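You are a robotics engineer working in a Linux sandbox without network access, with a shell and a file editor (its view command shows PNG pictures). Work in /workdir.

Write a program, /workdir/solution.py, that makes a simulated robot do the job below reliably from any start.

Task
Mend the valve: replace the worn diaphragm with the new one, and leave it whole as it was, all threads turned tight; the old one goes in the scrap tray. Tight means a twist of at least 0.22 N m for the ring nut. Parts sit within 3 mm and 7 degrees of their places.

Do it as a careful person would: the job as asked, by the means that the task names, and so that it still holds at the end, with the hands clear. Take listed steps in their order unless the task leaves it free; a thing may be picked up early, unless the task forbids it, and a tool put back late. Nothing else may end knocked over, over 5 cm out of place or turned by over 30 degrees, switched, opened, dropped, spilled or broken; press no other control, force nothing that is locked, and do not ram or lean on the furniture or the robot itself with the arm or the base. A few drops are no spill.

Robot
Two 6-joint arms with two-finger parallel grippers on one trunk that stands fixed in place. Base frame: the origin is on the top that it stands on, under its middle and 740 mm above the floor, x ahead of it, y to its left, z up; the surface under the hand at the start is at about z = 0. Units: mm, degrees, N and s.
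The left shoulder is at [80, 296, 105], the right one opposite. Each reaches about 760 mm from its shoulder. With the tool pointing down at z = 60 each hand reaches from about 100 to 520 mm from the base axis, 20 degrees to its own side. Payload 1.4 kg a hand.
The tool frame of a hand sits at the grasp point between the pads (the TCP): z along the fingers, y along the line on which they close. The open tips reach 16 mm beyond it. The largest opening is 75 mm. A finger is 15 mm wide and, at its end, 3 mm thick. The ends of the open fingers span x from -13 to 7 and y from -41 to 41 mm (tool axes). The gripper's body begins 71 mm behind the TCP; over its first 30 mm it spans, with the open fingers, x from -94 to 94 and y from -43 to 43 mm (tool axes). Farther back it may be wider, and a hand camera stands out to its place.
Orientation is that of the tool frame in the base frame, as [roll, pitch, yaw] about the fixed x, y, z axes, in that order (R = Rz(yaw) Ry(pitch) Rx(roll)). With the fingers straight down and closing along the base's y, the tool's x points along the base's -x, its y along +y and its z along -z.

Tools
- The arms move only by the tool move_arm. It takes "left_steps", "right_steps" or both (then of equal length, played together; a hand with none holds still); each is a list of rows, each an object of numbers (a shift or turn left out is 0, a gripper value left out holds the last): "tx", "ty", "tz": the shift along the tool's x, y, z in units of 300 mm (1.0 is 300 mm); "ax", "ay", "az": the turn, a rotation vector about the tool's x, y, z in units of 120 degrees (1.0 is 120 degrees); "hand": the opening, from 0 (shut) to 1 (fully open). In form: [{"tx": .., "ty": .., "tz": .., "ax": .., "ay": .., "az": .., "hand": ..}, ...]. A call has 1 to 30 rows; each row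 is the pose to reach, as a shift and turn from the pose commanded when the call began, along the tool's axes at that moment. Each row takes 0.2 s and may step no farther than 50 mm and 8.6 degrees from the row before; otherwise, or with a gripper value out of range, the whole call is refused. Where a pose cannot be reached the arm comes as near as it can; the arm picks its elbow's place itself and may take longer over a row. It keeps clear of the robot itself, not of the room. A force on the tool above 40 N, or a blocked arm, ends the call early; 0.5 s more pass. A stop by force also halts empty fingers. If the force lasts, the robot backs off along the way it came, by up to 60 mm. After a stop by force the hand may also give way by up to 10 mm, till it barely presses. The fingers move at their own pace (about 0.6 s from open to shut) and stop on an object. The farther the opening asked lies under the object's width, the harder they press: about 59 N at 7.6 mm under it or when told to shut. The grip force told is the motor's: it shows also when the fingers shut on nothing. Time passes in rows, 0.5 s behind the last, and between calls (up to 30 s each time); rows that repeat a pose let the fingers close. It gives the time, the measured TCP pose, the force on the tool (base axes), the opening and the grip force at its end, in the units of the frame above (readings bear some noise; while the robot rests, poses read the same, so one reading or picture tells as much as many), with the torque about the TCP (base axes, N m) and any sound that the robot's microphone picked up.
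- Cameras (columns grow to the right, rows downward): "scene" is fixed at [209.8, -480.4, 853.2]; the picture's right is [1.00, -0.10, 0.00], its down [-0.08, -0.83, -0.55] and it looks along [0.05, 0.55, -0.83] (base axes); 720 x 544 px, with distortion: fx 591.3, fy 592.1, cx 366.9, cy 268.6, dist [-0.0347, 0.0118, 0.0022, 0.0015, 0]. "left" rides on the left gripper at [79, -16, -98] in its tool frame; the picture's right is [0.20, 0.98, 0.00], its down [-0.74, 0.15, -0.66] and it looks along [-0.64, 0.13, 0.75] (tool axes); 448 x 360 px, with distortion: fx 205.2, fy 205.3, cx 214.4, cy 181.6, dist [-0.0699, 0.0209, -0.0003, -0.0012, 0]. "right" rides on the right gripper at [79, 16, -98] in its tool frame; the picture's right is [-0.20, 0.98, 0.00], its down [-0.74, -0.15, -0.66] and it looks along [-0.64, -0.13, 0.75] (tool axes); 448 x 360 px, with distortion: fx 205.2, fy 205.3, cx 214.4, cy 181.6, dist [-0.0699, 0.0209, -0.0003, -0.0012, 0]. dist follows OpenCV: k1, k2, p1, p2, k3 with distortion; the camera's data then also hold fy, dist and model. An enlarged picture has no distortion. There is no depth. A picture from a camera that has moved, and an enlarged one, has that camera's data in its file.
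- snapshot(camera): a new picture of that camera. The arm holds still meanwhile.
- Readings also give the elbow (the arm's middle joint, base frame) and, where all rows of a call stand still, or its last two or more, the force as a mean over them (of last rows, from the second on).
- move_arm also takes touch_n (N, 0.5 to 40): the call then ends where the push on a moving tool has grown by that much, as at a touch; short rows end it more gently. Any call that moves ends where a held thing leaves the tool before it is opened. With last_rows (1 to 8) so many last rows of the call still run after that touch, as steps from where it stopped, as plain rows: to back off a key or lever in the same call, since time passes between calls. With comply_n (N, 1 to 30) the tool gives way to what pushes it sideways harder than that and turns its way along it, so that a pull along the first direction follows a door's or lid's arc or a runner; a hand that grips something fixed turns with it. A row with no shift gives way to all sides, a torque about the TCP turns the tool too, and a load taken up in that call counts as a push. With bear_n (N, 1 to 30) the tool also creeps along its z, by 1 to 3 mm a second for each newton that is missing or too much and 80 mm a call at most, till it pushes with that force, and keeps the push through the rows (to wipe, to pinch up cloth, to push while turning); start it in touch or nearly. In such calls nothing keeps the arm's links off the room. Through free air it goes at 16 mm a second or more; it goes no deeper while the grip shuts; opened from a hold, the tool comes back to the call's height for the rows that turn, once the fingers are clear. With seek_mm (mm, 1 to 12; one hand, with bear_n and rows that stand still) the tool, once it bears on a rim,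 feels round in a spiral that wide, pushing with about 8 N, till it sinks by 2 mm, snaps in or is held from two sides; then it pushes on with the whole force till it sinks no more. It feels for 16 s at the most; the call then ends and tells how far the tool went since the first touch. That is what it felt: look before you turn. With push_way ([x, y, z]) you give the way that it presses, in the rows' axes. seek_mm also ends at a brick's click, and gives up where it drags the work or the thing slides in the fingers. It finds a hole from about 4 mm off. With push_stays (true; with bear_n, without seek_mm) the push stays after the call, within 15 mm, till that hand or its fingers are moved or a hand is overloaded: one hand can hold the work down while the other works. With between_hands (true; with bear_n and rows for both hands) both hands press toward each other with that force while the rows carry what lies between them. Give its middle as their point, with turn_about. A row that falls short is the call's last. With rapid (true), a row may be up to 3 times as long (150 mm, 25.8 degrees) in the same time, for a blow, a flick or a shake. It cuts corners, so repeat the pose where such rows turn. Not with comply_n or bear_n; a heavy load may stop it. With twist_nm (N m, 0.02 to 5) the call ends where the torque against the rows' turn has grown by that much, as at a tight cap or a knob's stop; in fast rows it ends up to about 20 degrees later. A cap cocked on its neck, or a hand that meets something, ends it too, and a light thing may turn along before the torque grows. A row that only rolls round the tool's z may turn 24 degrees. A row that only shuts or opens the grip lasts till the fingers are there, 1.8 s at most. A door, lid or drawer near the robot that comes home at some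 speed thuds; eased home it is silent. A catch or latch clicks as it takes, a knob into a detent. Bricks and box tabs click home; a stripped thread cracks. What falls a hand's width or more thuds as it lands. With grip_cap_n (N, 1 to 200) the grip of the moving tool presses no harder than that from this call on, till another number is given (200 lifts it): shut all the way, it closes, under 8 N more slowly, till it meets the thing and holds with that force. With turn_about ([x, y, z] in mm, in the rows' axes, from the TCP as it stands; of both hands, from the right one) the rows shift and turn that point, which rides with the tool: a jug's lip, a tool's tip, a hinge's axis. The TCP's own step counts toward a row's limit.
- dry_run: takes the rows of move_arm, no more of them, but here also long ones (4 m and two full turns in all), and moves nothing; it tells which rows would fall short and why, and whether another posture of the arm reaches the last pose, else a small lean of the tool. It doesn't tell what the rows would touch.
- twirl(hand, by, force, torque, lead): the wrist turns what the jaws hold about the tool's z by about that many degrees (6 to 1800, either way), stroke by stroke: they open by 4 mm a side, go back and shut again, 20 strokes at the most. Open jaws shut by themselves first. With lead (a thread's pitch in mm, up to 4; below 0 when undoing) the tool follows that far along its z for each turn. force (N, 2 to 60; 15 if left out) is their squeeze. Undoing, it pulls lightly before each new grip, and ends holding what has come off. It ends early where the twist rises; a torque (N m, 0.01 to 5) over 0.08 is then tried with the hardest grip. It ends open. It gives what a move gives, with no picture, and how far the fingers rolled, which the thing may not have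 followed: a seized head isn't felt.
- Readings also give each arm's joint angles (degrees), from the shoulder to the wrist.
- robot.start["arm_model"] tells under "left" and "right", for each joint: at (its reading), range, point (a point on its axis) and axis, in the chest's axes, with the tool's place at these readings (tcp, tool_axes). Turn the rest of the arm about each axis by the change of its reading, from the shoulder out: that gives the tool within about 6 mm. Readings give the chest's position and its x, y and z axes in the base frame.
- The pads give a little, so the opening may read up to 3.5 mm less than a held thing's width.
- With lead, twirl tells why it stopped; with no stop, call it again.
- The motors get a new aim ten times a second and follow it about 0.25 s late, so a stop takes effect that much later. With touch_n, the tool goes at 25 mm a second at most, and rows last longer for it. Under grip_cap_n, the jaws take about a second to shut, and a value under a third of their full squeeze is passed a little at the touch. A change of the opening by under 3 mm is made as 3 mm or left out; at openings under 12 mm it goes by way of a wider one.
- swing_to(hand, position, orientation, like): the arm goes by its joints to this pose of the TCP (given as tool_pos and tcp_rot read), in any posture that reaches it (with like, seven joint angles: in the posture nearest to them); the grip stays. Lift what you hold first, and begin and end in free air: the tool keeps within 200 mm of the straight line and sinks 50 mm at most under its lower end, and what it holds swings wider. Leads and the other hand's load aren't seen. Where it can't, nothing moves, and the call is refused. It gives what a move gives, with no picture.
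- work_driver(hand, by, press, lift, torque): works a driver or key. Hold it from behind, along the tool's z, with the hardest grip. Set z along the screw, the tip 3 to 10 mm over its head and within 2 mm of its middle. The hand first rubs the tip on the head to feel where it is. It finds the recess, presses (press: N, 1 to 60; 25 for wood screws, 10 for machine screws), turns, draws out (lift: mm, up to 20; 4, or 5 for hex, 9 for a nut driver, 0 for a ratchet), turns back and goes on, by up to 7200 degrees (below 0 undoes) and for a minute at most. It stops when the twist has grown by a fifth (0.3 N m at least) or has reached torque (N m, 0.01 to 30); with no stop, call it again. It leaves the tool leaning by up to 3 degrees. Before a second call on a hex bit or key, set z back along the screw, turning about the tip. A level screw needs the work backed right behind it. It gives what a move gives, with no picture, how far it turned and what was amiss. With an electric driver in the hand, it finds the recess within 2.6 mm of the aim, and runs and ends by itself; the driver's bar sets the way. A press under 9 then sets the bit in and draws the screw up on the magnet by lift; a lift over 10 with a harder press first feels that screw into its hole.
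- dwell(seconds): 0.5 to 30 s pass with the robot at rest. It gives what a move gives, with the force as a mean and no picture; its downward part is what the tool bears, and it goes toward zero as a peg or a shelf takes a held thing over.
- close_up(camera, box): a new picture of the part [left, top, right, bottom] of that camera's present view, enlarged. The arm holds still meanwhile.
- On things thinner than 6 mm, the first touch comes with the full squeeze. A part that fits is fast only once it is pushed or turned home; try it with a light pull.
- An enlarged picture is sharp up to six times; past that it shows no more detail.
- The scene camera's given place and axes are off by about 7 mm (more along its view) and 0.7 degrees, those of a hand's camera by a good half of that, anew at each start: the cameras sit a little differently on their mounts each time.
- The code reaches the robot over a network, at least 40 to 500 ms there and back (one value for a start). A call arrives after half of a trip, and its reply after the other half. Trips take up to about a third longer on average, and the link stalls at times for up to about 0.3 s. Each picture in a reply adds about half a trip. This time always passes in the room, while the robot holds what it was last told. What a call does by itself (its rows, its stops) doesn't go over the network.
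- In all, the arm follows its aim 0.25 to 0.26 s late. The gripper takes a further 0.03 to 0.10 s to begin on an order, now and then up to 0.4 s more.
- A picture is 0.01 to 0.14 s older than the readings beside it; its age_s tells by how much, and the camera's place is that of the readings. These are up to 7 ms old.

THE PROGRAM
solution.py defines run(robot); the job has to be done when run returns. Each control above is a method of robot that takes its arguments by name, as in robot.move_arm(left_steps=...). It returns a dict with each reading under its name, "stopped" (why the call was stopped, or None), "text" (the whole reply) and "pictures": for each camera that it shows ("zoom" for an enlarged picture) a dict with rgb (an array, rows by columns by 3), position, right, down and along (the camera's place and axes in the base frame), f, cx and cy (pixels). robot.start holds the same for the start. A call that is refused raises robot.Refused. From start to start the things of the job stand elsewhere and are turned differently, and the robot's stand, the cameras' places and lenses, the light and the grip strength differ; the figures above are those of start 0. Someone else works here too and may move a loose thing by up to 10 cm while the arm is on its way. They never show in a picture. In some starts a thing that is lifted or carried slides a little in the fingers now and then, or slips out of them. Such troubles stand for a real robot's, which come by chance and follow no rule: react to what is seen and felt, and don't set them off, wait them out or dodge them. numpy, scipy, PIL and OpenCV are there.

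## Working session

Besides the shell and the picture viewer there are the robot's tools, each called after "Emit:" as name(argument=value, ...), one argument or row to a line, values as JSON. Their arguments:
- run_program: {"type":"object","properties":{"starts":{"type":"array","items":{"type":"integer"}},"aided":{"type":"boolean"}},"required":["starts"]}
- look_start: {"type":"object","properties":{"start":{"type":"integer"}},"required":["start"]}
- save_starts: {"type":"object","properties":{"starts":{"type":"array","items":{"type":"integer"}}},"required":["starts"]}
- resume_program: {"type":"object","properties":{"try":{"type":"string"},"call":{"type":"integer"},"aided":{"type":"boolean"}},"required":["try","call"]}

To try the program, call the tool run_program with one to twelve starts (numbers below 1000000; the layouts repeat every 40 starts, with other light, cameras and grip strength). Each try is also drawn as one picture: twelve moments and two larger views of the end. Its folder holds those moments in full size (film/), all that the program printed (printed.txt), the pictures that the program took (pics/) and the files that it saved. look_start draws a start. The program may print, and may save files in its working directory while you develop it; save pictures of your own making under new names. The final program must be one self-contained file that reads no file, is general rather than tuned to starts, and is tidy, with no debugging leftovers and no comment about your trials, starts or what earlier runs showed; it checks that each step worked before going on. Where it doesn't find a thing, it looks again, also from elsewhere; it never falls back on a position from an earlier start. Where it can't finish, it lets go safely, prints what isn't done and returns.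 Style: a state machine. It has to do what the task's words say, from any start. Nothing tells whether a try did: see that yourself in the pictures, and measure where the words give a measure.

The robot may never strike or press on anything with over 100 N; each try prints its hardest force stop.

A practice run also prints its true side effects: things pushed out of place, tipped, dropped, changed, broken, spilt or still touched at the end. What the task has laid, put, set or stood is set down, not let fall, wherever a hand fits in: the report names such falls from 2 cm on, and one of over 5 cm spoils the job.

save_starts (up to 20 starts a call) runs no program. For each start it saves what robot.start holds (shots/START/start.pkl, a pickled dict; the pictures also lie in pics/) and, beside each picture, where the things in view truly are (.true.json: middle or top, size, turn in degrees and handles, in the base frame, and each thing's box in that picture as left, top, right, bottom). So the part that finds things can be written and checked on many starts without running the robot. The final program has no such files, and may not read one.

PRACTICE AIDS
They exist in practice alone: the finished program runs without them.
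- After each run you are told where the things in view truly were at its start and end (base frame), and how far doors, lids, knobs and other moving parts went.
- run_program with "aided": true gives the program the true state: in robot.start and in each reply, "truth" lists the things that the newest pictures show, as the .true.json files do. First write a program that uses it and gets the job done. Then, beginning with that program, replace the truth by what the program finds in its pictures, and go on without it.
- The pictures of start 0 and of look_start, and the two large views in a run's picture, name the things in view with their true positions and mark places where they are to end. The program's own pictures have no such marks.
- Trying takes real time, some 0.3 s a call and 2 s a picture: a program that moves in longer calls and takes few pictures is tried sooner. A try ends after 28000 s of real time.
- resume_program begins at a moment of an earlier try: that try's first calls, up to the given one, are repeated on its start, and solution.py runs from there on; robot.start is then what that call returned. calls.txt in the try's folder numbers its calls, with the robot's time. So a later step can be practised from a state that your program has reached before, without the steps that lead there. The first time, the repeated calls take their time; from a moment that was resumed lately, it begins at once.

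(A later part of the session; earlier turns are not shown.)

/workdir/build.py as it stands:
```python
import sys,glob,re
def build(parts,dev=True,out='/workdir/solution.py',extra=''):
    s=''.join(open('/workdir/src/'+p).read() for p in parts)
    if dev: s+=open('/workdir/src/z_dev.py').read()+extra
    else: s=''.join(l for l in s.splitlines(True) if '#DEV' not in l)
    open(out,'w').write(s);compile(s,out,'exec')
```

```bash
cd /workdir && ls && wc -l src/* && cat mk.py && cat src/a_geometry.py
```

```text
build.py
cal.py
col.py
col2.py
dims1.py
dims2.py
dims3.py
exp1.py
exp2.py
exp3.py
exp4.py
exp5.py
fr.py
kin.py
lay.py
lib0.py
lib1.py
main.py
mk.py
montage.py
off.py
pics
runs
shots
solution.py
src
src_v0
start0
t1.py
t2.py
t3.py
t4.py
view
vis0.py
  159 src/a_geometry.py
  263 src/b_vision.py
  196 src/c_arm.py
  274 src/d_bench.py
  373 src/e_job.py
  115 src/z_dev.py
 1380 total
"""mk.py [final] [stop=STATE] [resume=run/stateNNNN.pkl] [nodraw] [extra=file]"""
import sys,base64,re
from build import build
P=['a_geometry.py','b_vision.py','c_arm.py','d_bench.py','e_job.py']
extra=''
for a in sys.argv[1:]:
    k,_,v=a.partition('=')
    if k=='stop': extra+='\nDEV["stop"]=%r\n'%v
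    if k=='nodraw': extra+='\nDEV["draw"]=False\n'
    if k=='extra': extra+=open(v).read()
    if k=='resume': extra+='\nDEV["resume"]=%r\nDEV["from"]=%d\n'%(base64.b64encode(open(v,'rb').read()).decode(),int(re.search(r'state(\d+)',v)[1]))
build(P,dev='final' not in sys.argv,extra=extra)
"""Mend the dosing valve: swap its worn diaphragm for the new one.

From the body up the valve holds the diaphragm, the piston with its spring, the air cylinder
and the ring nut. The arm nearest to it undoes the nut, stands the parts on the mat, lays the
worn diaphragm in the scrap tray, builds the valve up on the new one and tightens the nut.
All places come from pictures. Lengths are in mm, angles in degrees, poses are 4 x 4 matrices.
"""
from collections import Counter, namedtuple
from contextlib import contextmanager
from dataclasses import dataclass
from enum import Enum, auto
from itertools import chain, product

import cv2
import numpy as np
from scipy import ndimage
from scipy.spatial import ConvexHull
from scipy.spatial.transform import Rotation


class Trouble(Exception):
    """A step did not come out as it should."""


# ---------------------------------------------------------------------------------- poses

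def pose(place=(0, 0, 0), turn=(0, 0, 0)):
    """The pose with this position and rotation vector."""
    result = np.eye(4)
    result[:3, :3] = Rotation.from_rotvec(turn, degrees=True).as_matrix()
    result[:3, 3] = place
    return result


def inverse(frame):
    return np.linalg.inv(frame)


def apply(frame, points):
    return np.asarray(points) @ frame[:3, :3].T + frame[:3, 3]


def nudge(frame, step, about=None):
    """The frame shifted by step[:3] and turned by step[3:] about a point, by default its origin."""
    about = frame[:3, 3] if about is None else about
    return pose(about + step[:3], step[3:]) @ pose(-about) @ frame


def gap(start, end):
    """The step that nudges start onto end."""
    turn = Rotation.from_matrix(end[:3, :3] @ start[:3, :3].T).as_rotvec(degrees=True)
    return np.r_[end[:3, 3] - start[:3, 3], turn]


def raised(frame, height):
    return pose((0, 0, height)) @ frame


def length(vector):
    return float(np.linalg.norm(vector))


def bearing(vector):
    return float(np.degrees(np.arctan2(vector[1], vector[0])))


def tilt(frame):
    """The angle between the frame's z and the vertical."""
    return float(np.degrees(np.arccos(np.clip(frame[2, 2], -1, 1))))


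def upright(frame):
    """The frame stood upright on the mat."""
    return pose((*frame[:2, 3], 0), (0, 0, bearing(frame[:3, 0])))


def tool_pose(place, heading, lean=0):
    """The tool with its fingers down, leaning by so much toward the heading."""
    return pose(place, (0, 0, heading)) @ pose(turn=(0, 180 - lean, 0))


# --------------------------------------------------------------------------------- shapes

# A convex solid. One that is not traced only hides others: its own outline is not looked for.
Solid = namedtuple("Solid", "corners planes colour traced")


def solid(corners, colour, traced=True):
    corners = np.array(corners, float)
    planes = np.unique(ConvexHull(corners).equations.round(5), axis=0)
    return Solid(corners, planes, colour, traced)


def lathe(profile, colour, at=(0, 0), sides=40, traced=True):
    """A round solid from its profile of (radius, height)."""
    angles = np.arange(sides) * 2 * np.pi / sides
    corners = [(at[0] + r * np.cos(a), at[1] + r * np.sin(a), z) for r, z in profile for a in angles]
    return solid(corners, colour, traced)


def block(half_x, half_y, bottom, top, colour, bevel=0.6, at=(0, 0), traced=True):
    corners = [(at[0] + i * (half_x - a), at[1] + j * (half_y - b), z + k * c)
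               for i, j, (z, k) in product((-1, 1), (-1, 1), ((bottom, 1), (top, -1)))
               for a, b, c in bevel * (1 - np.eye(3))]
    return solid(corners, colour, traced)


def placed(shape, frame):
    """A shape, which is a list of solids, moved to a pose."""
    back = inverse(frame)
    return [s._replace(corners=apply(frame, s.corners), planes=s.planes @ back) for s in shape]


def corners_of(shape):
    return np.vstack([s.corners for s in shape if s.traced])


def finger_shape(opening):
    """The fingers and the gripper's body in the tool frame."""
    shape = [block(45, 52, -85, -66, "dark", at=(-30, 0), traced=False)]
    cuts = [(-3.65, 5.95, 0.2, 2.55, 16), (-5, 7, 0, 2.95, 15), (-15.1, 7, 0, 4.8, 3.9),
            (-30.4, 7.1, 1, 7.9, -13), (-65, 8, 2, 24, -50), (-70, 8, 2, 24, -66)]
    for side, (first, last, traced) in product((-1, 1), ((0, 3, True), (2, 4, True), (3, 6, False))):
        corners = [(x, side * (opening / 2 + y), z) for x0, x1, y0, y1, z in cuts[first:last]
                   for x in (x0, x1) for y in (y0, y1)]
        shape.append(solid(corners, "dark", traced))
    return shape


def hand_points(opening):
    """Points that fill the fingers, the gripper's body and its camera, in the tool frame."""
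    boxes = [((-94, 45), (-45, 45), (-101, -71)), ((-45, 45), (-45, 45), (-150, -120)),
             ((62, 96), (-33, 33), (-115, -81))]
    for side, (back, thickness, depths) in product((-1, 1), (
            (-13, 4, (3, 16)), (-30, 8, (-13, 0)), (-60, 20, (-45, -25)), (-94, 24, (-71, -58)))):
        boxes.append(((back, 7), (side * opening / 2, side * (opening / 2 + thickness)), depths))
    return np.array([point for box in boxes
                     for point in product(*(np.linspace(a, b, 2 + int(abs(b - a) / 18)) for a, b in box))])


def diaphragm_shape(colour):
    return [lathe([(17, 0.6), (17, 6)], colour), lathe([(7, 6), (7, 24.4), (5.4, 26)], colour)]


BODY = ([block(39.85, 59.95, -0.1, 7.9, "dark", 1.25), block(24.9, 24.9, 30, 52, "steel", 2.1),
         block(7, 12, 33, 48, "brass", at=(0, -37), traced=False),
         lathe([(22.1, 52), (22.1, 68), (21, 70)], "steel")]
        + [block(17.5, 7.5, 8, 30, "dark", at=(0, y)) for y in (-22.5, 22.5)]
        + [lathe([(4.7, 8.8), (4.7, 9.6), (2.9, 10.5)], "steel", at, 16) for at in product((-28, 28), (-48, 48))])
PISTON = [lathe([(13.5, 0), (14, 0.5), (14, 20.2), (12.3, 22)], "brass"),
          lathe([(14.02, 14.2), (14.4, 14.9), (14.4, 16.5), (14.02, 17.2)], "dark")]
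SPRING = [lathe([(10.5, 0), (10.5, 28)], "steel", traced=False)]
CYLINDER = [lathe([(18.4, 9), (18.4, 60), (15.6, 63.3)], "blue"),
            lathe([(5.9, 63.3), (5.9, 74)], "steel", traced=False)]
NUT = [lathe([(26.9, 0), (27.6, 1.3), (27.6, 16.2), (26.35, 18)], "red")]
TRAY = [block(60, 50, 0, 32, "brass", 2)]
TRAY_FLOOR = 4
NUT_TIGHT, NUT_FREE = 63, 69  # Height of the nut's foot at the two ends of its thread.
TIGHT_TWIST, TWIST_MARGIN = 0.22, 0.16  # N m
```

```bash
cd /workdir && cat src/b_vision.py
```

```text
# --------------------------------------------------------------------------------- vision

# Mean and spread of log(red / green), log(blue / green) and log brightness, balanced on the mat.
COLOURS = {
    "mat": ((-0.31, -0.236, -0.15), (0.05, 0.04, 0.5)),
    "dark": ((-0.02, -0.07, -0.95), (0.07, 0.06, 0.55)),
    "steel": ((-0.04, -0.07, 0.1), (0.09, 0.06, 0.5)),
    "white": ((0.02, -0.08, 0.4), (0.05, 0.04, 0.45)),
    "red": ((1.1, -0.2, -0.6), (0.3, 0.2, 0.6)),
    "blue": ((-0.55, 0.48, -0.55), (0.28, 0.17, 0.6)),
    "brown": ((0.4, -0.53, -0.65), (0.08, 0.13, 0.45)),
    "brass": ((0.1, -1.1, -0.3), (0.16, 0.32, 0.55)),
}
COLOUR_INDEX = {name: index for index, name in enumerate(COLOURS)}
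MEANS, SPREADS = np.array(list(COLOURS.values()), np.float32).swapaxes(0, 1)

# Points on a shape's visible outline, with the colours expected inside and outside of it.
Outline = namedtuple("Outline", "points pixels normals inside outside")


def intrinsics(shot):
    return np.array([[shot["f"], 0, shot["cx"]], [0, shot.get("fy", shot["f"]), shot["cy"]], [0, 0, 1.0]])


def camera_pose(shot):
    axes = np.array([shot["right"], shot["down"], shot["along"]]).T
    return pose(shot["position"], Rotation.from_matrix(axes).as_rotvec(degrees=True))


def white_balance(shot):
    """The colour that grey has in this camera, judged by the green mat."""
    rgb = shot["rgb"][::3, ::3].reshape(-1, 3) + 1.0
    green = (rgb[:, 1] > 1.15 * rgb[:, 0]) & (rgb[:, 1] > 1.1 * rgb[:, 2]) & (rgb[:, 1] > 30)
    return np.median(rgb[green] if green.any() else rgb, axis=0) / (0.73, 1, 0.79)


def likeness(traits, colour):
    """From 0 to 1, how well pixels suit the colours with these indices."""
    excess = (((traits - MEANS[colour]) / SPREADS[colour]) ** 2).sum(axis=-1) - 2
    return (1 + np.maximum(excess, 0) / 6) ** -3


class Picture:
    """A picture without distortion, taken from a known pose."""

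    def __init__(self, shot, place, grey):
        self.matrix, self.place = intrinsics(shot), place
        rgb = shot["rgb"]
        if "dist" in shot:
            rgb = cv2.undistort(rgb, self.matrix, np.array(shot["dist"], float))
        self.raw, self.grey = rgb, grey  #DEV
        self.rgb = cv2.GaussianBlur(rgb.astype(np.float32), (0, 0), 0.8)
        logs = np.log((self.rgb + 2) / grey.astype(np.float32))
        self.traits = np.dstack([logs[..., 0] - logs[..., 1], logs[..., 2] - logs[..., 1],
                                 np.log(np.exp(logs).mean(axis=-1) / 0.84)])

    def project(self, points):
        seen = apply(inverse(self.place), points) @ self.matrix.T
        return seen[..., :2] / np.maximum(seen[..., 2:], 1e-3)

    def rays(self, pixels):
        rays = np.c_[pixels, np.ones(len(pixels))] @ np.linalg.inv(self.matrix).T @ self.place[:3, :3].T
        return rays / np.linalg.norm(rays, axis=1, keepdims=True)

    def scale(self, point):
        """Pixels to the millimetre at this point."""
        return self.matrix[0, 0] / max(apply(inverse(self.place), point)[2], 1)

    def within(self, pixels, border=0):
        return ((pixels >= border) & (pixels < np.array(self.rgb.shape[1::-1]) - 1 - border)).all(axis=-1)

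    def share(self, colour, pixels):
        """How well these pixels suit the colours with these indices; 0 outside the picture."""
        shown = self.within(pixels)
        column, row = np.moveaxis(np.where(shown[..., None], pixels, 0).round().astype(int), -1, 0)
        return likeness(self.traits[row, column], colour) * shown


def first_hits(picture, shape, pixels):
    """For each pixel the solid that it shows, or -1, and the distance to it."""
    origin, rays = picture.place[:3, 3], picture.rays(pixels)
    distances = []
    for piece in shape:
        slope = rays @ piece.planes[:, :3].T
        cut = -(piece.planes[:, :3] @ origin + piece.planes[:, 3]) / np.where(abs(slope) < 1e-9, 1e-9, slope)
        near = np.where(slope < 0, cut, -np.inf).max(axis=1)
        far = np.where(slope >= 0, cut, np.inf).min(axis=1)
        distances.append(np.where((near < far) & (near > 0), near, np.inf))
    nearest = np.min(distances, axis=0)
    return np.where(np.isfinite(nearest), np.argmin(distances, axis=0), -1), nearest


def outline(picture, shape, others=(), spacing=4):
    """The shape's outline as the picture should show it among the other solids."""
    samples = [np.empty((0, 6))]
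    for index, piece in enumerate(shape):
        if not piece.traced or apply(inverse(picture.place), piece.corners)[:, 2].min() < 5:
            continue
        pixels = picture.project(piece.corners)
        start = cv2.convexHull(pixels.astype(np.float32), returnPoints=False)[:, 0]
        end = np.roll(start, -1)
        edges = pixels[end] - pixels[start]
        sizes = np.linalg.norm(edges, axis=1)
        marks = np.r_[0, np.cumsum(sizes)]
        along = np.arange(spacing / 2, min(marks[-1], 5000), spacing)
        edge = np.searchsorted(marks, along) - 1
        part = ((along - marks[edge]) / sizes[edge])[:, None]
        points = piece.corners[start[edge]] * (1 - part) + piece.corners[end[edge]] * part
        normals = edges[edge, ::-1] * (1, -1) / sizes[edge, None]
        normals *= np.sign(((picture.project(points) - pixels.mean(axis=0)) * normals).sum(axis=1))[:, None]
        samples.append(np.c_[points, normals, np.full(len(edge), index)])
    samples = np.vstack(samples)
    samples = samples[picture.within(picture.project(samples[:, :3]), 4)]
    points, normals, owner = samples[:, :3], samples[:, 3:5], samples[:, 5]
    pixels, solids = picture.project(points), list(shape) + list(others)
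    colours = np.array([COLOUR_INDEX[s.colour] for s in solids] + [COLOUR_INDEX["mat"]])
    inner, _ = first_hits(picture, solids, pixels - 1.5 * normals)
    outer, behind = first_hits(picture, solids, pixels + 2.5 * normals)
    distance = np.linalg.norm(points - picture.place[:3, 3], axis=1)
    shown = (inner == owner) & (behind > distance - 1.5) & (colours[inner] != colours[outer])
    return Outline(points[shown], pixels[shown], normals[shown], colours[inner[shown]], colours[outer[shown]])


def edge_offsets(picture, line, reach):
    """How far along its normal each outline point finds its edge, and how clear that edge is."""
    band = int(np.clip(reach / 2, 3, 8))
    steps = np.arange(-reach - 3 * band, reach + band + 1)
    rows = np.arange(len(line.pixels))
    across = line.normals[:, None] * steps[:, None]
    spots = [(line.pixels + side * line.normals[:, ::-1] * (-1, 1))[:, None] + across for side in (-1.5, 0, 1.5)]
    rgb, traits = (np.mean([cv2.remap(layer, spot.astype(np.float32), None, cv2.INTER_LINEAR,
                                      borderMode=cv2.BORDER_REPLICATE) for spot in spots], axis=0)
                   for layer in (picture.rgb, picture.traits))
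    at = np.arange(3 * band, len(steps) - band)

    def bands(values):
        """Means just outside of each step, just inside of it, and deeper inside, where no gloss pales it."""
        sums = np.pad(np.cumsum(values, axis=1), ((0, 0), (1, 0))) / band
        return [sums[:, first + band] - sums[:, first] for first in (at + 1, at - band, at - 3 * band)]

    expected = MEANS[line.inside] - MEANS[line.outside]
    telling = expected / (SPREADS[line.inside] ** 2 + SPREADS[line.outside] ** 2)
    outer, inner, _ = bands(np.einsum("nsc,nc->ns", traits, telling) / (telling * expected).sum(axis=1)[:, None])
    own_outside, own_inside, own_deep = bands(likeness(traits, line.inside[:, None]))
    ground_outside, ground_inside, _ = bands(likeness(traits, line.outside[:, None]))
    clarity = np.sqrt(np.maximum(own_inside, 0.7 * own_deep)) * np.maximum.reduce([
        np.clip(2.5 * (inner - outer), 0, 1) * np.sqrt(ground_outside),
        0.6 * (own_inside - own_outside), 0.8 * (ground_outside - ground_inside)])
    slope = np.pad(np.linalg.norm(rgb[:, 2:] - rgb[:, :-2], axis=2), ((0, 0), (1, 1)))
    best = (clarity * np.sqrt(slope[:, at] + 0.5) * np.exp(-0.5 * (steps[at] / (1.2 * reach)) ** 2)).argmax(axis=1)
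    peak = at[best]
    for _ in range(2):
        climb = np.stack([slope[rows, peak + d] for d in (0, -1, 1)]).argmax(axis=0)
        peak = peak + climb.choose([0, -1, 1])
    before, top, after = (slope[rows, peak + d] for d in (-1, 0, 1))
    fraction = np.clip(0.5 * (before - after) / np.minimum(before - 2 * top + after, -1e-6), -0.5, 0.5)
    return steps[peak] + fraction, clarity[rows, best]


def best_slide(picture, line, span):
    """The shift in pixels that best lays the outline on the picture's colours."""
    grid = np.linspace(-span, span, 31)
    slides = np.stack(np.meshgrid(grid, grid), axis=-1).reshape(-1, 1, 2)
    depth = max(3, span / 15) * line.normals
    inner, outer = line.pixels - depth + slides, line.pixels + depth + slides
    score = picture.share(line.inside, inner) * (
        1 + picture.share(line.outside, outer) - picture.share(line.inside, outer))
    return slides[score.mean(axis=1).argmax(), 0]


def locate(picture, shape, guess, spread, others=(), span=0):
    """Fit a shape to the picture: its pose, and the share of its outline that was found.

    The spread tells how far the guess may be off, along and about its own axes.
    With a span, in mm, the shape is first sought that far around the guess.
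    """
    middle = corners_of(shape).mean(axis=0)
    firmness = np.diag(1 / np.square(spread))
    scale = picture.scale(apply(guess, middle))

    def frame(step):
        return guess @ nudge(np.eye(4), step, middle)

    def motion(step, points):
        own = apply(inverse(frame(step)), points)
        return np.stack([picture.project(apply(frame(step + 1e-3 * axis), own)) - picture.project(points)
                         for axis in np.eye(6)], axis=-1) / 1e-3

    dev_keep(picture, shape, guess, spread, others, span)  #DEV
    step = np.zeros(6)
    line = outline(picture, placed(shape, guess), others, 6)
    if span and len(line.points):
        moves = motion(step, apply(guess, middle[None]))[0]
        gain = np.square(spread)[:, None] * moves.T
        step = gain @ np.linalg.solve(moves @ gain + np.eye(2), best_slide(picture, line, span * scale))
    for reach in [8, 6] * (span > 10) + [4, 3, 2, 1.2, 0.8, 0.6]:
        reach = int(np.clip(reach * scale, 3, 30))
        line = outline(picture, placed(shape, frame(step)), others)
        if len(line.points) < 30:
            return guess, 0.0
        offsets, clarity = edge_offsets(picture, line, reach)
        slopes = np.einsum("ni,nij->nj", line.normals, motion(step, line.points))
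        change = np.zeros(6)
        for round_ in range(12):
            misses, slack = offsets - slopes @ change, max(0.8, reach * 0.7 ** round_)
            weights = (clarity > 0.25) * clarity / (1 + (misses / slack) ** 2) ** 2 / (2 * max(1, slack)) ** 2
            change = np.linalg.solve(firmness + (slopes.T * weights) @ slopes,
                                     (slopes.T * weights) @ offsets - firmness @ step)
        step = step + change
    dev_fit(picture, line, offsets, clarity, misses, step, firmness + (slopes.T * weights) @ slopes)  #DEV
    return frame(step), float(np.mean((clarity > 0.25) & (abs(misses) < 1.5)))


def patches(picture, shape, colour, others):
    """Where on the mat the shape may stand, by patches of its colour and size; the likeliest first."""
    corners = corners_of([s for s in shape if s.colour == colour])
    middle, origin = corners.mean(axis=0), picture.place[:3, 3]
    mask = ndimage.binary_closing(likeness(picture.traits, COLOUR_INDEX[colour]) > 0.35)
    mat = likeness(picture.traits, COLOUR_INDEX["mat"]) > 0.3
    count, labels, stats, centres = cv2.connectedComponentsWithStats(mask.astype(np.uint8))
    found = []
    for index in range(1, count):
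        area, ray = stats[index, cv2.CC_STAT_AREA], picture.rays(centres[[index]])[0]
        if area < 8 or ray[2] > -0.05:
            continue
        place = origin + ray * (middle[2] - origin[2]) / ray[2] - middle
        filled = area / cv2.contourArea(cv2.convexHull(picture.project(corners + place).astype(np.float32)))
        if not (0.15 < filled < 3 and place[0] > -50 and length(place) < 900):
            continue
        rim = cv2.dilate((labels == index).astype(np.uint8), np.ones((9, 9))).astype(bool) & ~mask
        hit = first_hits(picture, others, centres[[index]])[0][0]
        if mat[rim].mean() > 0.05 and (hit < 0 or others[hit].colour != colour):
            found.append((abs(np.log(filled)) - 2 * mat[rim].mean(), index, place))
    return [place for _, _, place in sorted(found)]


class Camera:
    def __init__(self, robot, name):
        self.robot, self.name = robot, name
        self.lens = robot.start["pictures"][name]
        self.grey = white_balance(self.lens)
        self.place = camera_pose(self.lens)

    def snapshot(self):
        shot = self.robot.snapshot(camera=self.name)["pictures"][self.name]
        return Picture(shot, self.place, self.grey)

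    def close_up(self, points, margin):
        """An enlarged picture of the points and so many mm around them; None if they are out of view."""
        seen = apply(inverse(self.place), points)
        if seen[:, 2].min() < 10:
            return None
        pixels = cv2.projectPoints(seen, np.zeros(3), np.zeros(3), intrinsics(self.lens),
                                   np.array(self.lens["dist"], float))[0][:, 0]
        border = margin * self.lens["f"] / seen[:, 2].mean()
        low = np.maximum(pixels.min(axis=0) - border, 0)
        high = np.minimum(pixels.max(axis=0) + border, self.lens["rgb"].shape[1::-1])
        if (high - low).min() < 16:
            return None
        box = [int(round(edge)) for edge in (*low, *high)]
        return Picture(self.robot.close_up(camera=self.name, box=box)["pictures"]["zoom"], self.place, self.grey)
```

```bash
cd /workdir && cat src/c_arm.py
```

```text
# ----------------------------------------------------------------------------------- arms

FULL_OPENING = 75
LEAN = 15  # Leaning outward by this much, the hand reaches higher and its camera sees more.


class Arm:
    """One arm with its camera. Poses given to it are true ones; error maps its readings to those."""

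    def __init__(self, robot, side):
        self.robot, self.side, self.reading = robot, side, robot.start
        model = robot.start["arm_model"][side]
        chest = np.array(robot.start["chest position"])
        turning = [i for i, axis in enumerate(model["axis"]) if length(axis) > 0.5]
        self.axes = np.array(model["axis"], float)[turning]
        self.axes /= np.linalg.norm(self.axes, axis=1, keepdims=True)
        self.pivots = np.array(model["point"])[turning] + chest
        self.limits = (np.array(model["range"]) - np.array(model["at"])[:, None])[turning]
        self.rest = pose(np.array(model["tcp"]) + chest,
                         Rotation.from_matrix(np.array(model["tool_axes"]).T).as_rotvec(degrees=True))
        self.base = self.pivots[0, :2]
        self.outward = np.sign(self.base[1])
        self.home = self.lookout(55 * self.outward)
        self.aim = self.read()
        self.error = np.zeros(6)
        self.eye = Camera(robot, side)
        self.mount = inverse(self.read()) @ self.eye.place

    # ---- what the readings tell

    def read(self):
        turn = Rotation.from_euler("xyz", self.reading[self.side + "_tcp_rot"], degrees=True)
        return pose(self.reading[self.side + "_tool_pos"], turn.as_rotvec(degrees=True))

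    @property
    def opening(self):
        return self.reading[self.side + "_gripper_width"]

    @property
    def twist(self):
        return self.reading[self.side + "_torque"][2]

    def heading(self, place):
        return bearing(np.asarray(place)[:2] - self.base)

    @property
    def wrist(self):
        """How far the hand is rolled out of the arm's plane, clockwise from above."""
        tool = self.tool
        return (self.heading(tool[:3, 3]) - bearing(tool[:3, 1]) + 270) % 360 - 180

    def lookout(self, heading):
        """A pose drawn back and high, from which the camera overlooks the mat."""
        return pose((*self.base, 0), (0, 0, heading)) @ tool_pose((190, 0, 190), 0, LEAN)

    def plane(self, frame):
        """Turns a step from the axes of the arm's plane, in which the error is kept, to the base's."""
        return np.kron(np.eye(2), pose(turn=(0, 0, self.heading(frame[:3, 3])))[:3, :3])

    @property
    def tool(self):
        read = self.read()
        return nudge(read, self.plane(read) @ self.error)

    @tool.setter
    def tool(self, true):
        read = self.read()
        self.error = self.plane(read).T @ gap(read, true)

    def as_read(self, frame):
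        return nudge(frame, -self.plane(frame) @ self.error)

    @property
    def camera(self):
        self.eye.place = self.tool @ self.mount
        return self.eye

    def fingers(self):
        return placed(finger_shape(self.opening), self.tool)

    def calibrate(self):
        """Find how the camera truly sits, by the finger tips that it sees."""
        shape = finger_shape(self.opening)
        picture = self.camera.close_up(apply(self.tool, corners_of(shape)), 7)
        found, score = locate(picture, shape, self.tool, (4, 4, 4, 0.3, 0.3, 0.3), span=7)
        if score > 0.5:
            self.mount = inverse(found) @ self.tool @ self.mount
        return score > 0.5

    # ---- kinematics

    def room(self, frame):
        """Degrees left to the nearest joint limit at this pose; negative if it is out of reach."""
        goal, weights = self.as_read(frame), np.array([1, 1, 1, 3.5, 3.5, 3.5])
        angles = np.zeros(len(self.axes))
        angles[0] = (self.heading(goal[:3, 3]) - self.heading(self.rest[:3, 3])) * self.axes[0, 2]
        for _ in range(25):
            link, axes, pivots = np.eye(4), [], []
            for axis, pivot, angle in zip(self.axes, self.pivots, angles):
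                axes.append(link[:3, :3] @ axis)
                pivots.append(apply(link, pivot))
                link = link @ nudge(np.eye(4), np.r_[0, 0, 0, axis * angle], pivot)
            tool = link @ self.rest
            miss = gap(tool, goal) * weights
            if length(miss) < 0.5:
                return float(np.minimum(angles - self.limits[:, 0], self.limits[:, 1] - angles).min())
            slopes = np.c_[np.radians(np.cross(axes, tool[:3, 3] - pivots)), axes].T * weights[:, None]
            change = np.linalg.solve(slopes.T @ slopes + 0.01 * np.eye(len(angles)), slopes.T @ miss)
            angles += change * min(1, 30 / abs(change).max())
        return -90.0

    # ---- motion

    def row(self, aim, opening=None):
        step = gap(np.eye(4), inverse(self.aim) @ aim) / (300, 300, 300, 120, 120, 120)
        row = dict(zip(("tx", "ty", "tz", "ax", "ay", "az"), map(float, step)))
        return row if opening is None else {**row, "hand": min(opening / FULL_OPENING, 1.0)}

    def send(self, rows, aim, **options):
        """Play rows that end at the aim. The arm may fall short, so the aim is kept near the reading."""
        self.reading = self.robot.move_arm(**{self.side + "_steps": rows}, **options)
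        lag = gap(self.read(), aim)
        dev_move(self, rows, options, lag)  #DEV
        lag *= np.repeat([3 / max(3, length(lag[:3])), 1 / max(1, length(lag[3:]))], 3)
        self.aim = nudge(self.read(), lag)
        return self.reading["stopped"]

    def steer(self, aims, pace=40, opening=None, **options):
        """Move through the aims at so many mm a row. Returns why the arm was stopped, if it was."""
        path, last = [], self.aim
        for aim in aims:
            step = gap(last, aim)
            count = max(1, int(np.ceil(max(length(step[:3]) / pace, length(step[3:]) / 7))))
            path += [nudge(last, step * (k + 1) / count) for k in range(count)]
            last = aim
        for first in range(0, len(path), 24):
            part = path[first:first + 24]
            stopped = self.send([self.row(aim, opening) for aim in part], part[-1], **options)
            if stopped or length(gap(self.read(), part[-1])[:3]) > 25:
                return stopped or "fell short"
        return None

    def go(self, *frames, **options):
        """Move through poses in free air."""
        self.check(self.steer([self.as_read(frame) for frame in frames], **options))

    def check(self, stopped):
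        if stopped:
            raise Trouble(f"the {self.side} arm was stopped: {stopped}")

    def shift(self, step, **options):
        """Move the aim by a step, so that the joints' lag stays as it is."""
        return self.steer([nudge(self.aim, np.asarray(step, float))], **options)

    def settle(self, goal, point=np.eye(4), tolerance=0.8, tries=6, detour=(0, 7, 7)):
        """Bring a frame that rides with the tool to the goal; returns how far it is off sideways.

        The joints stick, but they lag alike when they come from the same side. So each correction
        comes in from a detour (outward, across, up), taken only along the axes that are off.
        """
        for attempt in range(tries + 1):
            frame = self.tool @ point
            plane, miss = self.plane(frame), gap(frame, goal)
            outward, across, up = abs(plane.T @ miss)[:3] > np.array([1, 1, 2]) * tolerance
            askew = length(miss[3:5]) > 2 * tolerance
            if attempt == tries or not (outward or across or up or askew):
                return length(miss[:2])
            axes = np.array([outward or up or askew, across or askew, outward or up or askew])
            step = plane.T @ miss * np.r_[axes, askew, askew, 0] * (1 if attempt < 2 else 0.7)
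            aim = nudge(self.aim, plane @ step, frame[:3, 3])
            aside = pose(plane[:3, :3] @ (axes * detour)) @ aim
            self.check(self.steer([aside, aside, aim] if np.any(detour) else [aim], pace=10))

    def glide(self, goal, point=np.eye(4), **options):
        """Take a frame that rides with the tool straight up or down, making up for its drift on the way."""
        strides = int(abs(gap(self.tool @ point, goal)[2]) / 22) + 1
        for left in range(strides, 0, -1):
            miss = gap(self.tool @ point, goal)
            stopped = self.shift(miss * (0.7, 0.7, 1 / left, 0, 0, 0), pace=4, **options)
            if stopped:
                return stopped
        return None

    def roll(self, angle, pace=22, opening=None, **options):
        """Turn about the tool's z, clockwise from above, at so many degrees a row."""
        count = int(abs(angle) / pace) + 1
        rows = [{**self.row(self.aim, opening), "az": angle * (k + 1) / count / 120} for k in range(count)]
        return self.send(rows, self.aim @ pose(turn=(0, 0, angle)), **options)

    def grip(self, force):
        self.send([self.row(self.aim, 0)], self.aim, grip_cap_n=force)

    def open(self, opening):
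        self.send([self.row(self.aim, opening)], self.aim)
```

```bash
cd /workdir && cat src/d_bench.py
```

```text
# ------------------------------------------------------------------------------ the things

@dataclass(eq=False)
class Thing:
    """Something to be found by its colour. Its frame lies in the middle of its foot."""
    name: str
    shape: list
    colour: str
    turns: tuple = (0,)  # The turns about its z that are tried when it is sought.
    frame: np.ndarray = None

    @property
    def top(self):
        return max(s.corners[:, 2].max() for s in self.shape)

    def solids(self):
        return [] if self.frame is None else placed(self.shape, self.frame)


@dataclass(eq=False)
class Part(Thing):
    """A part of the valve, or the parts that are carried together."""
    width: float = 0  # Between the fingers.
    opening: float = 0  # Of the fingers, to pass over it.
    grip: float = 0  # Height of the grasp above its foot.
    seat: float = 0  # Height of its foot in the valve.
    entry: float = 0  # Height of its foot when it has just come clear of the valve.
    hanging: list = None  # Its shape in the air, where that differs.
    seated: bool = False
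    holder: Arm = None
    hold: np.ndarray = None  # Its frame in the holder's tool frame.

    @property
    def hover(self):
        """How far above the grasp the finger tips are well clear of it."""
        return self.top + 40 - self.grip

    def planned_hold(self, lean):
        return inverse(tool_pose((-3, 0, self.grip), 0, lean))

    def solids(self):
        return placed(self.hanging or self.shape, self.holder.tool @ self.hold) if self.holder else super().solids()


def diaphragm(name, colour):
    return Part(name, diaphragm_shape(colour), colour, width=13.5, opening=30, grip=26.5, seat=62, entry=70)


class Obstacles:
    """Solids as the upright prisms that hold them."""

    def __init__(self, solids):
        self.prisms = [(ConvexHull(s.corners[:, :2]).equations, s.corners[:, 2].max()) for s in solids]

    def gaps(self, points):
        """How far each point lies beside and above each prism."""
        beside = [(points[:, :2] @ edges[:, :2].T + edges[:, 2]).max(axis=1) for edges, _ in self.prisms]
        return np.array(beside), np.array([points[:, 2] - top for _, top in self.prisms])

    def clearance(self, points):
        return np.maximum(*self.gaps(points)).min()

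    def lift(self, points):
        """How far the points must rise to pass well over everything near them."""
        beside, above = self.gaps(points)
        return np.max(18 - above[beside < 25], initial=0)


# ------------------------------------------------------------------------------- the bench

FOUND = 0.55  # The share of an outline that has to be seen.
CELL = 10
CELLS = np.stack(np.meshgrid(np.arange(0, 600, CELL), np.arange(-650, 650, CELL), 0), axis=-1)[:, :, 0]


class Bench:
    """What is known of the things on the mat, and how the arms get about among them."""

    def __init__(self, robot):
        self.arms = [Arm(robot, "left"), Arm(robot, "right")]
        self.scene = Camera(robot, "scene")
        self.trunk = [lathe([(r, 0), (r, top)], "dark", at, 16, traced=False)
                      for at, r, top in [((0, 0), 45, 100)] + [(arm.base, 72, 165) for arm in self.arms]]
        self.body = Thing("valve body", BODY, "steel")
        self.tray = Thing("scrap tray", TRAY, "brass", turns=tuple(range(0, 180, 30)))
        self.worn, self.new = diaphragm("worn diaphragm", "brown"), diaphragm("new diaphragm", "white")
        self.piston = Part("piston", PISTON + placed(SPRING, pose((0, 0, 22))), "brass",
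                           width=27.5, opening=50, grip=19, seat=76, entry=88)
        self.cylinder = Part("air cylinder", CYLINDER + NUT, "blue", width=36.5, opening=66, grip=40, seat=70,
                             entry=133, hanging=CYLINDER + placed(NUT, pose((0, 0, NUT_TIGHT - 70))))
        self.parts = [self.worn, self.new, self.piston, self.cylinder]
        self.bare = np.zeros(CELLS.shape[:2], bool)
        self.fitter = None  # The arm that works at the valve.

    def load(self, arm):
        return next((part for part in self.parts if part.holder is arm), None)

    def solids(self, *but):
        return [s for thing in (self.body, self.tray, *self.parts) if thing not in but for s in thing.solids()]

    def around(self, thing):
        """Everything else that a picture of the thing may show."""
        return self.solids(thing) + [s for arm in self.arms for s in arm.fingers()]

    def in_valve(self, height):
        """The frame on the valve's axis at this height."""
        place = self.body.frame[:2, 3]
        return pose((*place, height), (0, 0, self.fitter.heading(place)))

    def seat(self, part):
        part.frame, part.seated, part.holder = self.in_valve(part.seat), True, None

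    # ---- finding things

    def measure(self, camera, shape, guess, spread, others, span=0):
        """The shape's pose in a close-up of where it should be; None if it is not seen there."""
        picture = camera.close_up(apply(guess, corners_of(shape)), 6 + span)
        found, score = locate(picture, shape, guess, spread, others, span) if picture else (None, 0)
        return found if score > FOUND else None

    def sight(self, arm, doubt=1):
        """Correct the arm's readings by a look at the valve's body."""
        for doubt in (doubt, 3 * doubt):
            found = self.measure(arm.camera, BODY, self.body.frame, np.repeat((3, 1), 3) * doubt,
                                 self.around(self.body), span=4 * doubt)
            if found is not None:
                arm.tool = self.body.frame @ inverse(found) @ arm.tool
                return
        raise Trouble("the valve is not seen")

    def spot(self, camera, thing, picture=None, doubt=1):
        """Seek the thing all over the camera's view. Returns whether it was found."""
        picture, others = picture or camera.snapshot(), self.around(thing)
        spread = np.array([15, 15, 4, 1.5, 1.5, 0]) * doubt + [0, 0, 0, 0, 0, 15 if len(thing.turns) > 1 else 0.01]
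        for place in patches(picture, thing.shape, thing.colour, others)[:3]:
            guesses = [pose(place, (0, 0, turn)) for turn in thing.turns]
            zoom = camera.close_up(np.vstack([apply(guess, corners_of(thing.shape)) for guess in guesses]), 14)
            fits = [locate(zoom, thing.shape, guess, spread, others, span=12) for guess in guesses if zoom]
            frame, score = max(fits, key=lambda fit: fit[1], default=(None, 0))
            dev_spot(camera, thing, place, frame, score)  #DEV
            if score > FOUND:
                thing.frame = frame
                return True
        return False

    def sweep(self):
        """The hands' cameras, each when it has come to its next point of view."""
        for arm in sorted(self.arms, key=lambda arm: self.load(arm) is not None):
            for swing in (-60, -5, 50):
                self.travel(arm, arm.lookout(swing * arm.outward))
                yield arm.camera

    def search(self, thing, doubt=1):
        if not any(self.spot(camera, thing, doubt=doubt) for camera in chain([self.scene], self.sweep(), [self.scene])):
            raise Trouble(f"the {thing.name} is not found")

    def find_valve(self):
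        """Find the whole valve, choose the arm for it, and set both arms' readings right by it."""
        self.body.frame = None
        for part in self.parts:
            part.frame = None
        shape = BODY + placed(self.cylinder.hanging, pose((0, 0, self.cylinder.seat)))
        valve = Thing("valve", shape, "blue", turns=tuple(range(0, 360, 30)))
        self.search(valve, doubt=3)
        place = valve.frame[:2, 3]
        self.arms.sort(key=lambda arm: length(place - arm.base))
        self.fitter, body = self.arms[0], None
        for arm in self.arms:
            self.travel(arm, arm.lookout(arm.heading(place)))
            valve.turns = tuple(bearing(valve.frame[:3, 0]) + turn for turn in (-20, 0, 20))
            if self.spot(arm.camera, valve, doubt=3):
                if body is None:
                    tip = np.degrees(np.cross(valve.frame[:3, 2], (0, 0, 1)))
                    body = upright(nudge(valve.frame, np.r_[0, 0, 0, tip], arm.tool[:3, 3]))
                arm.tool = body @ inverse(valve.frame) @ arm.tool
            elif body is None:
                raise Trouble("the valve is not seen from close by")
        self.body.frame = body
        for part in (self.worn, self.piston, self.cylinder):
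            self.seat(part)

    def survey(self):
        """Note from all points of view where the mat is bare, and find the tray and the new diaphragm."""
        for camera in self.sweep():
            picture = camera.snapshot()
            self.bare |= picture.share(COLOUR_INDEX["mat"], picture.project(CELLS)) > 0.4
            for thing in (self.tray, self.new):
                if thing.frame is None:
                    self.spot(camera, thing, picture)
        for thing in (self.tray, self.new):
            if thing.frame is None:
                self.search(thing, doubt=2)

    # ---- choosing poses and ways

    def stance(self, arm, part, hold, place, *but):
        """The best frame for the part to stand in at this place while it is held like this, or None."""
        obstacles, hand = Obstacles(self.solids(part, *but) + self.trunk), hand_points(part.opening)
        options = []
        for roll in range(-80, 81, 20):
            frame = pose(place, (0, 0, arm.heading(place) + roll))
            clearance = obstacles.clearance(apply(frame @ inverse(hold), hand))
            if clearance > 3:
                options.append((abs(roll) / 10 - min(clearance, 22), roll, frame))
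        for _, _, frame in sorted(options):
            if all(arm.room(raised(frame, height) @ inverse(hold)) > 4 for height in (part.hover, 0)):
                return frame
        return None

    def fitting(self, arm, part, hold):
        """The part's frame on its seat, if it can be worked there while it is held like this; else None."""
        heights = (part.seat, part.entry + 12)
        if arm is self.fitter and all(arm.room(self.in_valve(z) @ inverse(hold)) > 1 for z in heights):
            return self.in_valve(part.seat)
        return None

    def free_spot(self, part, takers):
        """A frame on the bare mat where the part can be set down, and taken up again by these arms."""
        arm, cells = part.holder, CELLS.reshape(-1, 3)
        bare = ndimage.distance_transform_edt(np.pad(ndimage.median_filter(self.bare, 3), 1))[1:-1, 1:-1].ravel() * CELL
        apart = Obstacles(self.solids(part) + self.trunk).gaps(cells)[0].min(axis=0)
        merit = np.minimum(bare, 80) + np.minimum(apart, 100)
        merit -= 0.2 * np.linalg.norm(cells - (arm.tool @ part.hold)[:3, 3], axis=1)
        for user in {arm, *takers}:
            reach = np.linalg.norm(cells[:, :2] - user.base, axis=1)
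            merit -= np.maximum(235 - reach, 0) + 0.2 * np.maximum(reach - 330, 0) + 2 * np.maximum(reach - 460, 0)
        merit[(bare < 40) | (apart < 45)] = -np.inf
        for index in np.argsort(-merit)[:120:3]:
            frame = self.stance(arm, part, part.hold, cells[index]) if np.isfinite(merit[index]) else None
            if frame is not None and all(self.stance(taker, part, part.planned_hold(LEAN), cells[index]) is not None
                                         for taker in takers):
                return frame
        raise Trouble(f"there is no free spot for the {part.name}")

    def way(self, arm, goal):
        """Poses along the straight line to the goal, but wide of the arm's base and over what is in between."""
        start, part = arm.tool, self.load(arm)
        points = hand_points(arm.opening)
        if part:
            points = np.vstack([points, apply(inverse(start), corners_of(part.solids()))[::4]])
        obstacles = Obstacles(self.solids(part) + self.trunk)
        ends = [end[:3, 3] - (*arm.base, 0) for end in (start, goal)]
        nearest = min(length(ends[0][:2]), length(ends[1][:2]), 230)
        first, last = (pose(turn=(0, 0, -bearing(end))) @ frame for end, frame in zip(ends, (start, goal)))
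        frames = []
        for share in np.linspace(0, 1, 3 + int(length(ends[1] - ends[0]) / 22)):
            place = ends[0] + share * (ends[1] - ends[0])
            frame = nudge(first, share * gap(first, last))
            frame[:3, 3] = max(length(place[:2]), nearest), 0, place[2]
            frames.append(pose((*arm.base, 0), (0, 0, bearing(place))) @ frame)
        heights = np.array([frame[2, 3] + obstacles.lift(apply(frame, points)) for frame in frames])
        heights = np.minimum(np.maximum.accumulate(heights), np.maximum.accumulate(heights[::-1])[::-1])
        heights = np.maximum(heights, np.r_[heights[:1], heights[:-1]].clip(max=heights[1:].max()))
        return [raised(frame, height - frame[2, 3]) for frame, height in zip(frames, heights)]

    def travel(self, arm, goal, opening=None):
        """Take the hand through free air to the goal, with the other arm out of its way."""
        self.go_home(*(other for other in self.arms if other is not arm))
        self.cross(arm, goal, opening)

    def cross(self, arm, goal, opening=None):
        first, *way = self.way(arm, goal)
        if first[2, 3] > arm.tool[2, 3] + 8:
            arm.go(first, pace=20)
        arm.go(*way, opening=opening)
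        if way[-1][2, 3] > goal[2, 3] + 5:
            arm.go(goal, pace=20)

    def go_home(self, *arms):
        for arm in arms:
            if length(gap(arm.tool, arm.home)[:3]) > 40:
                self.cross(arm, arm.home)
```

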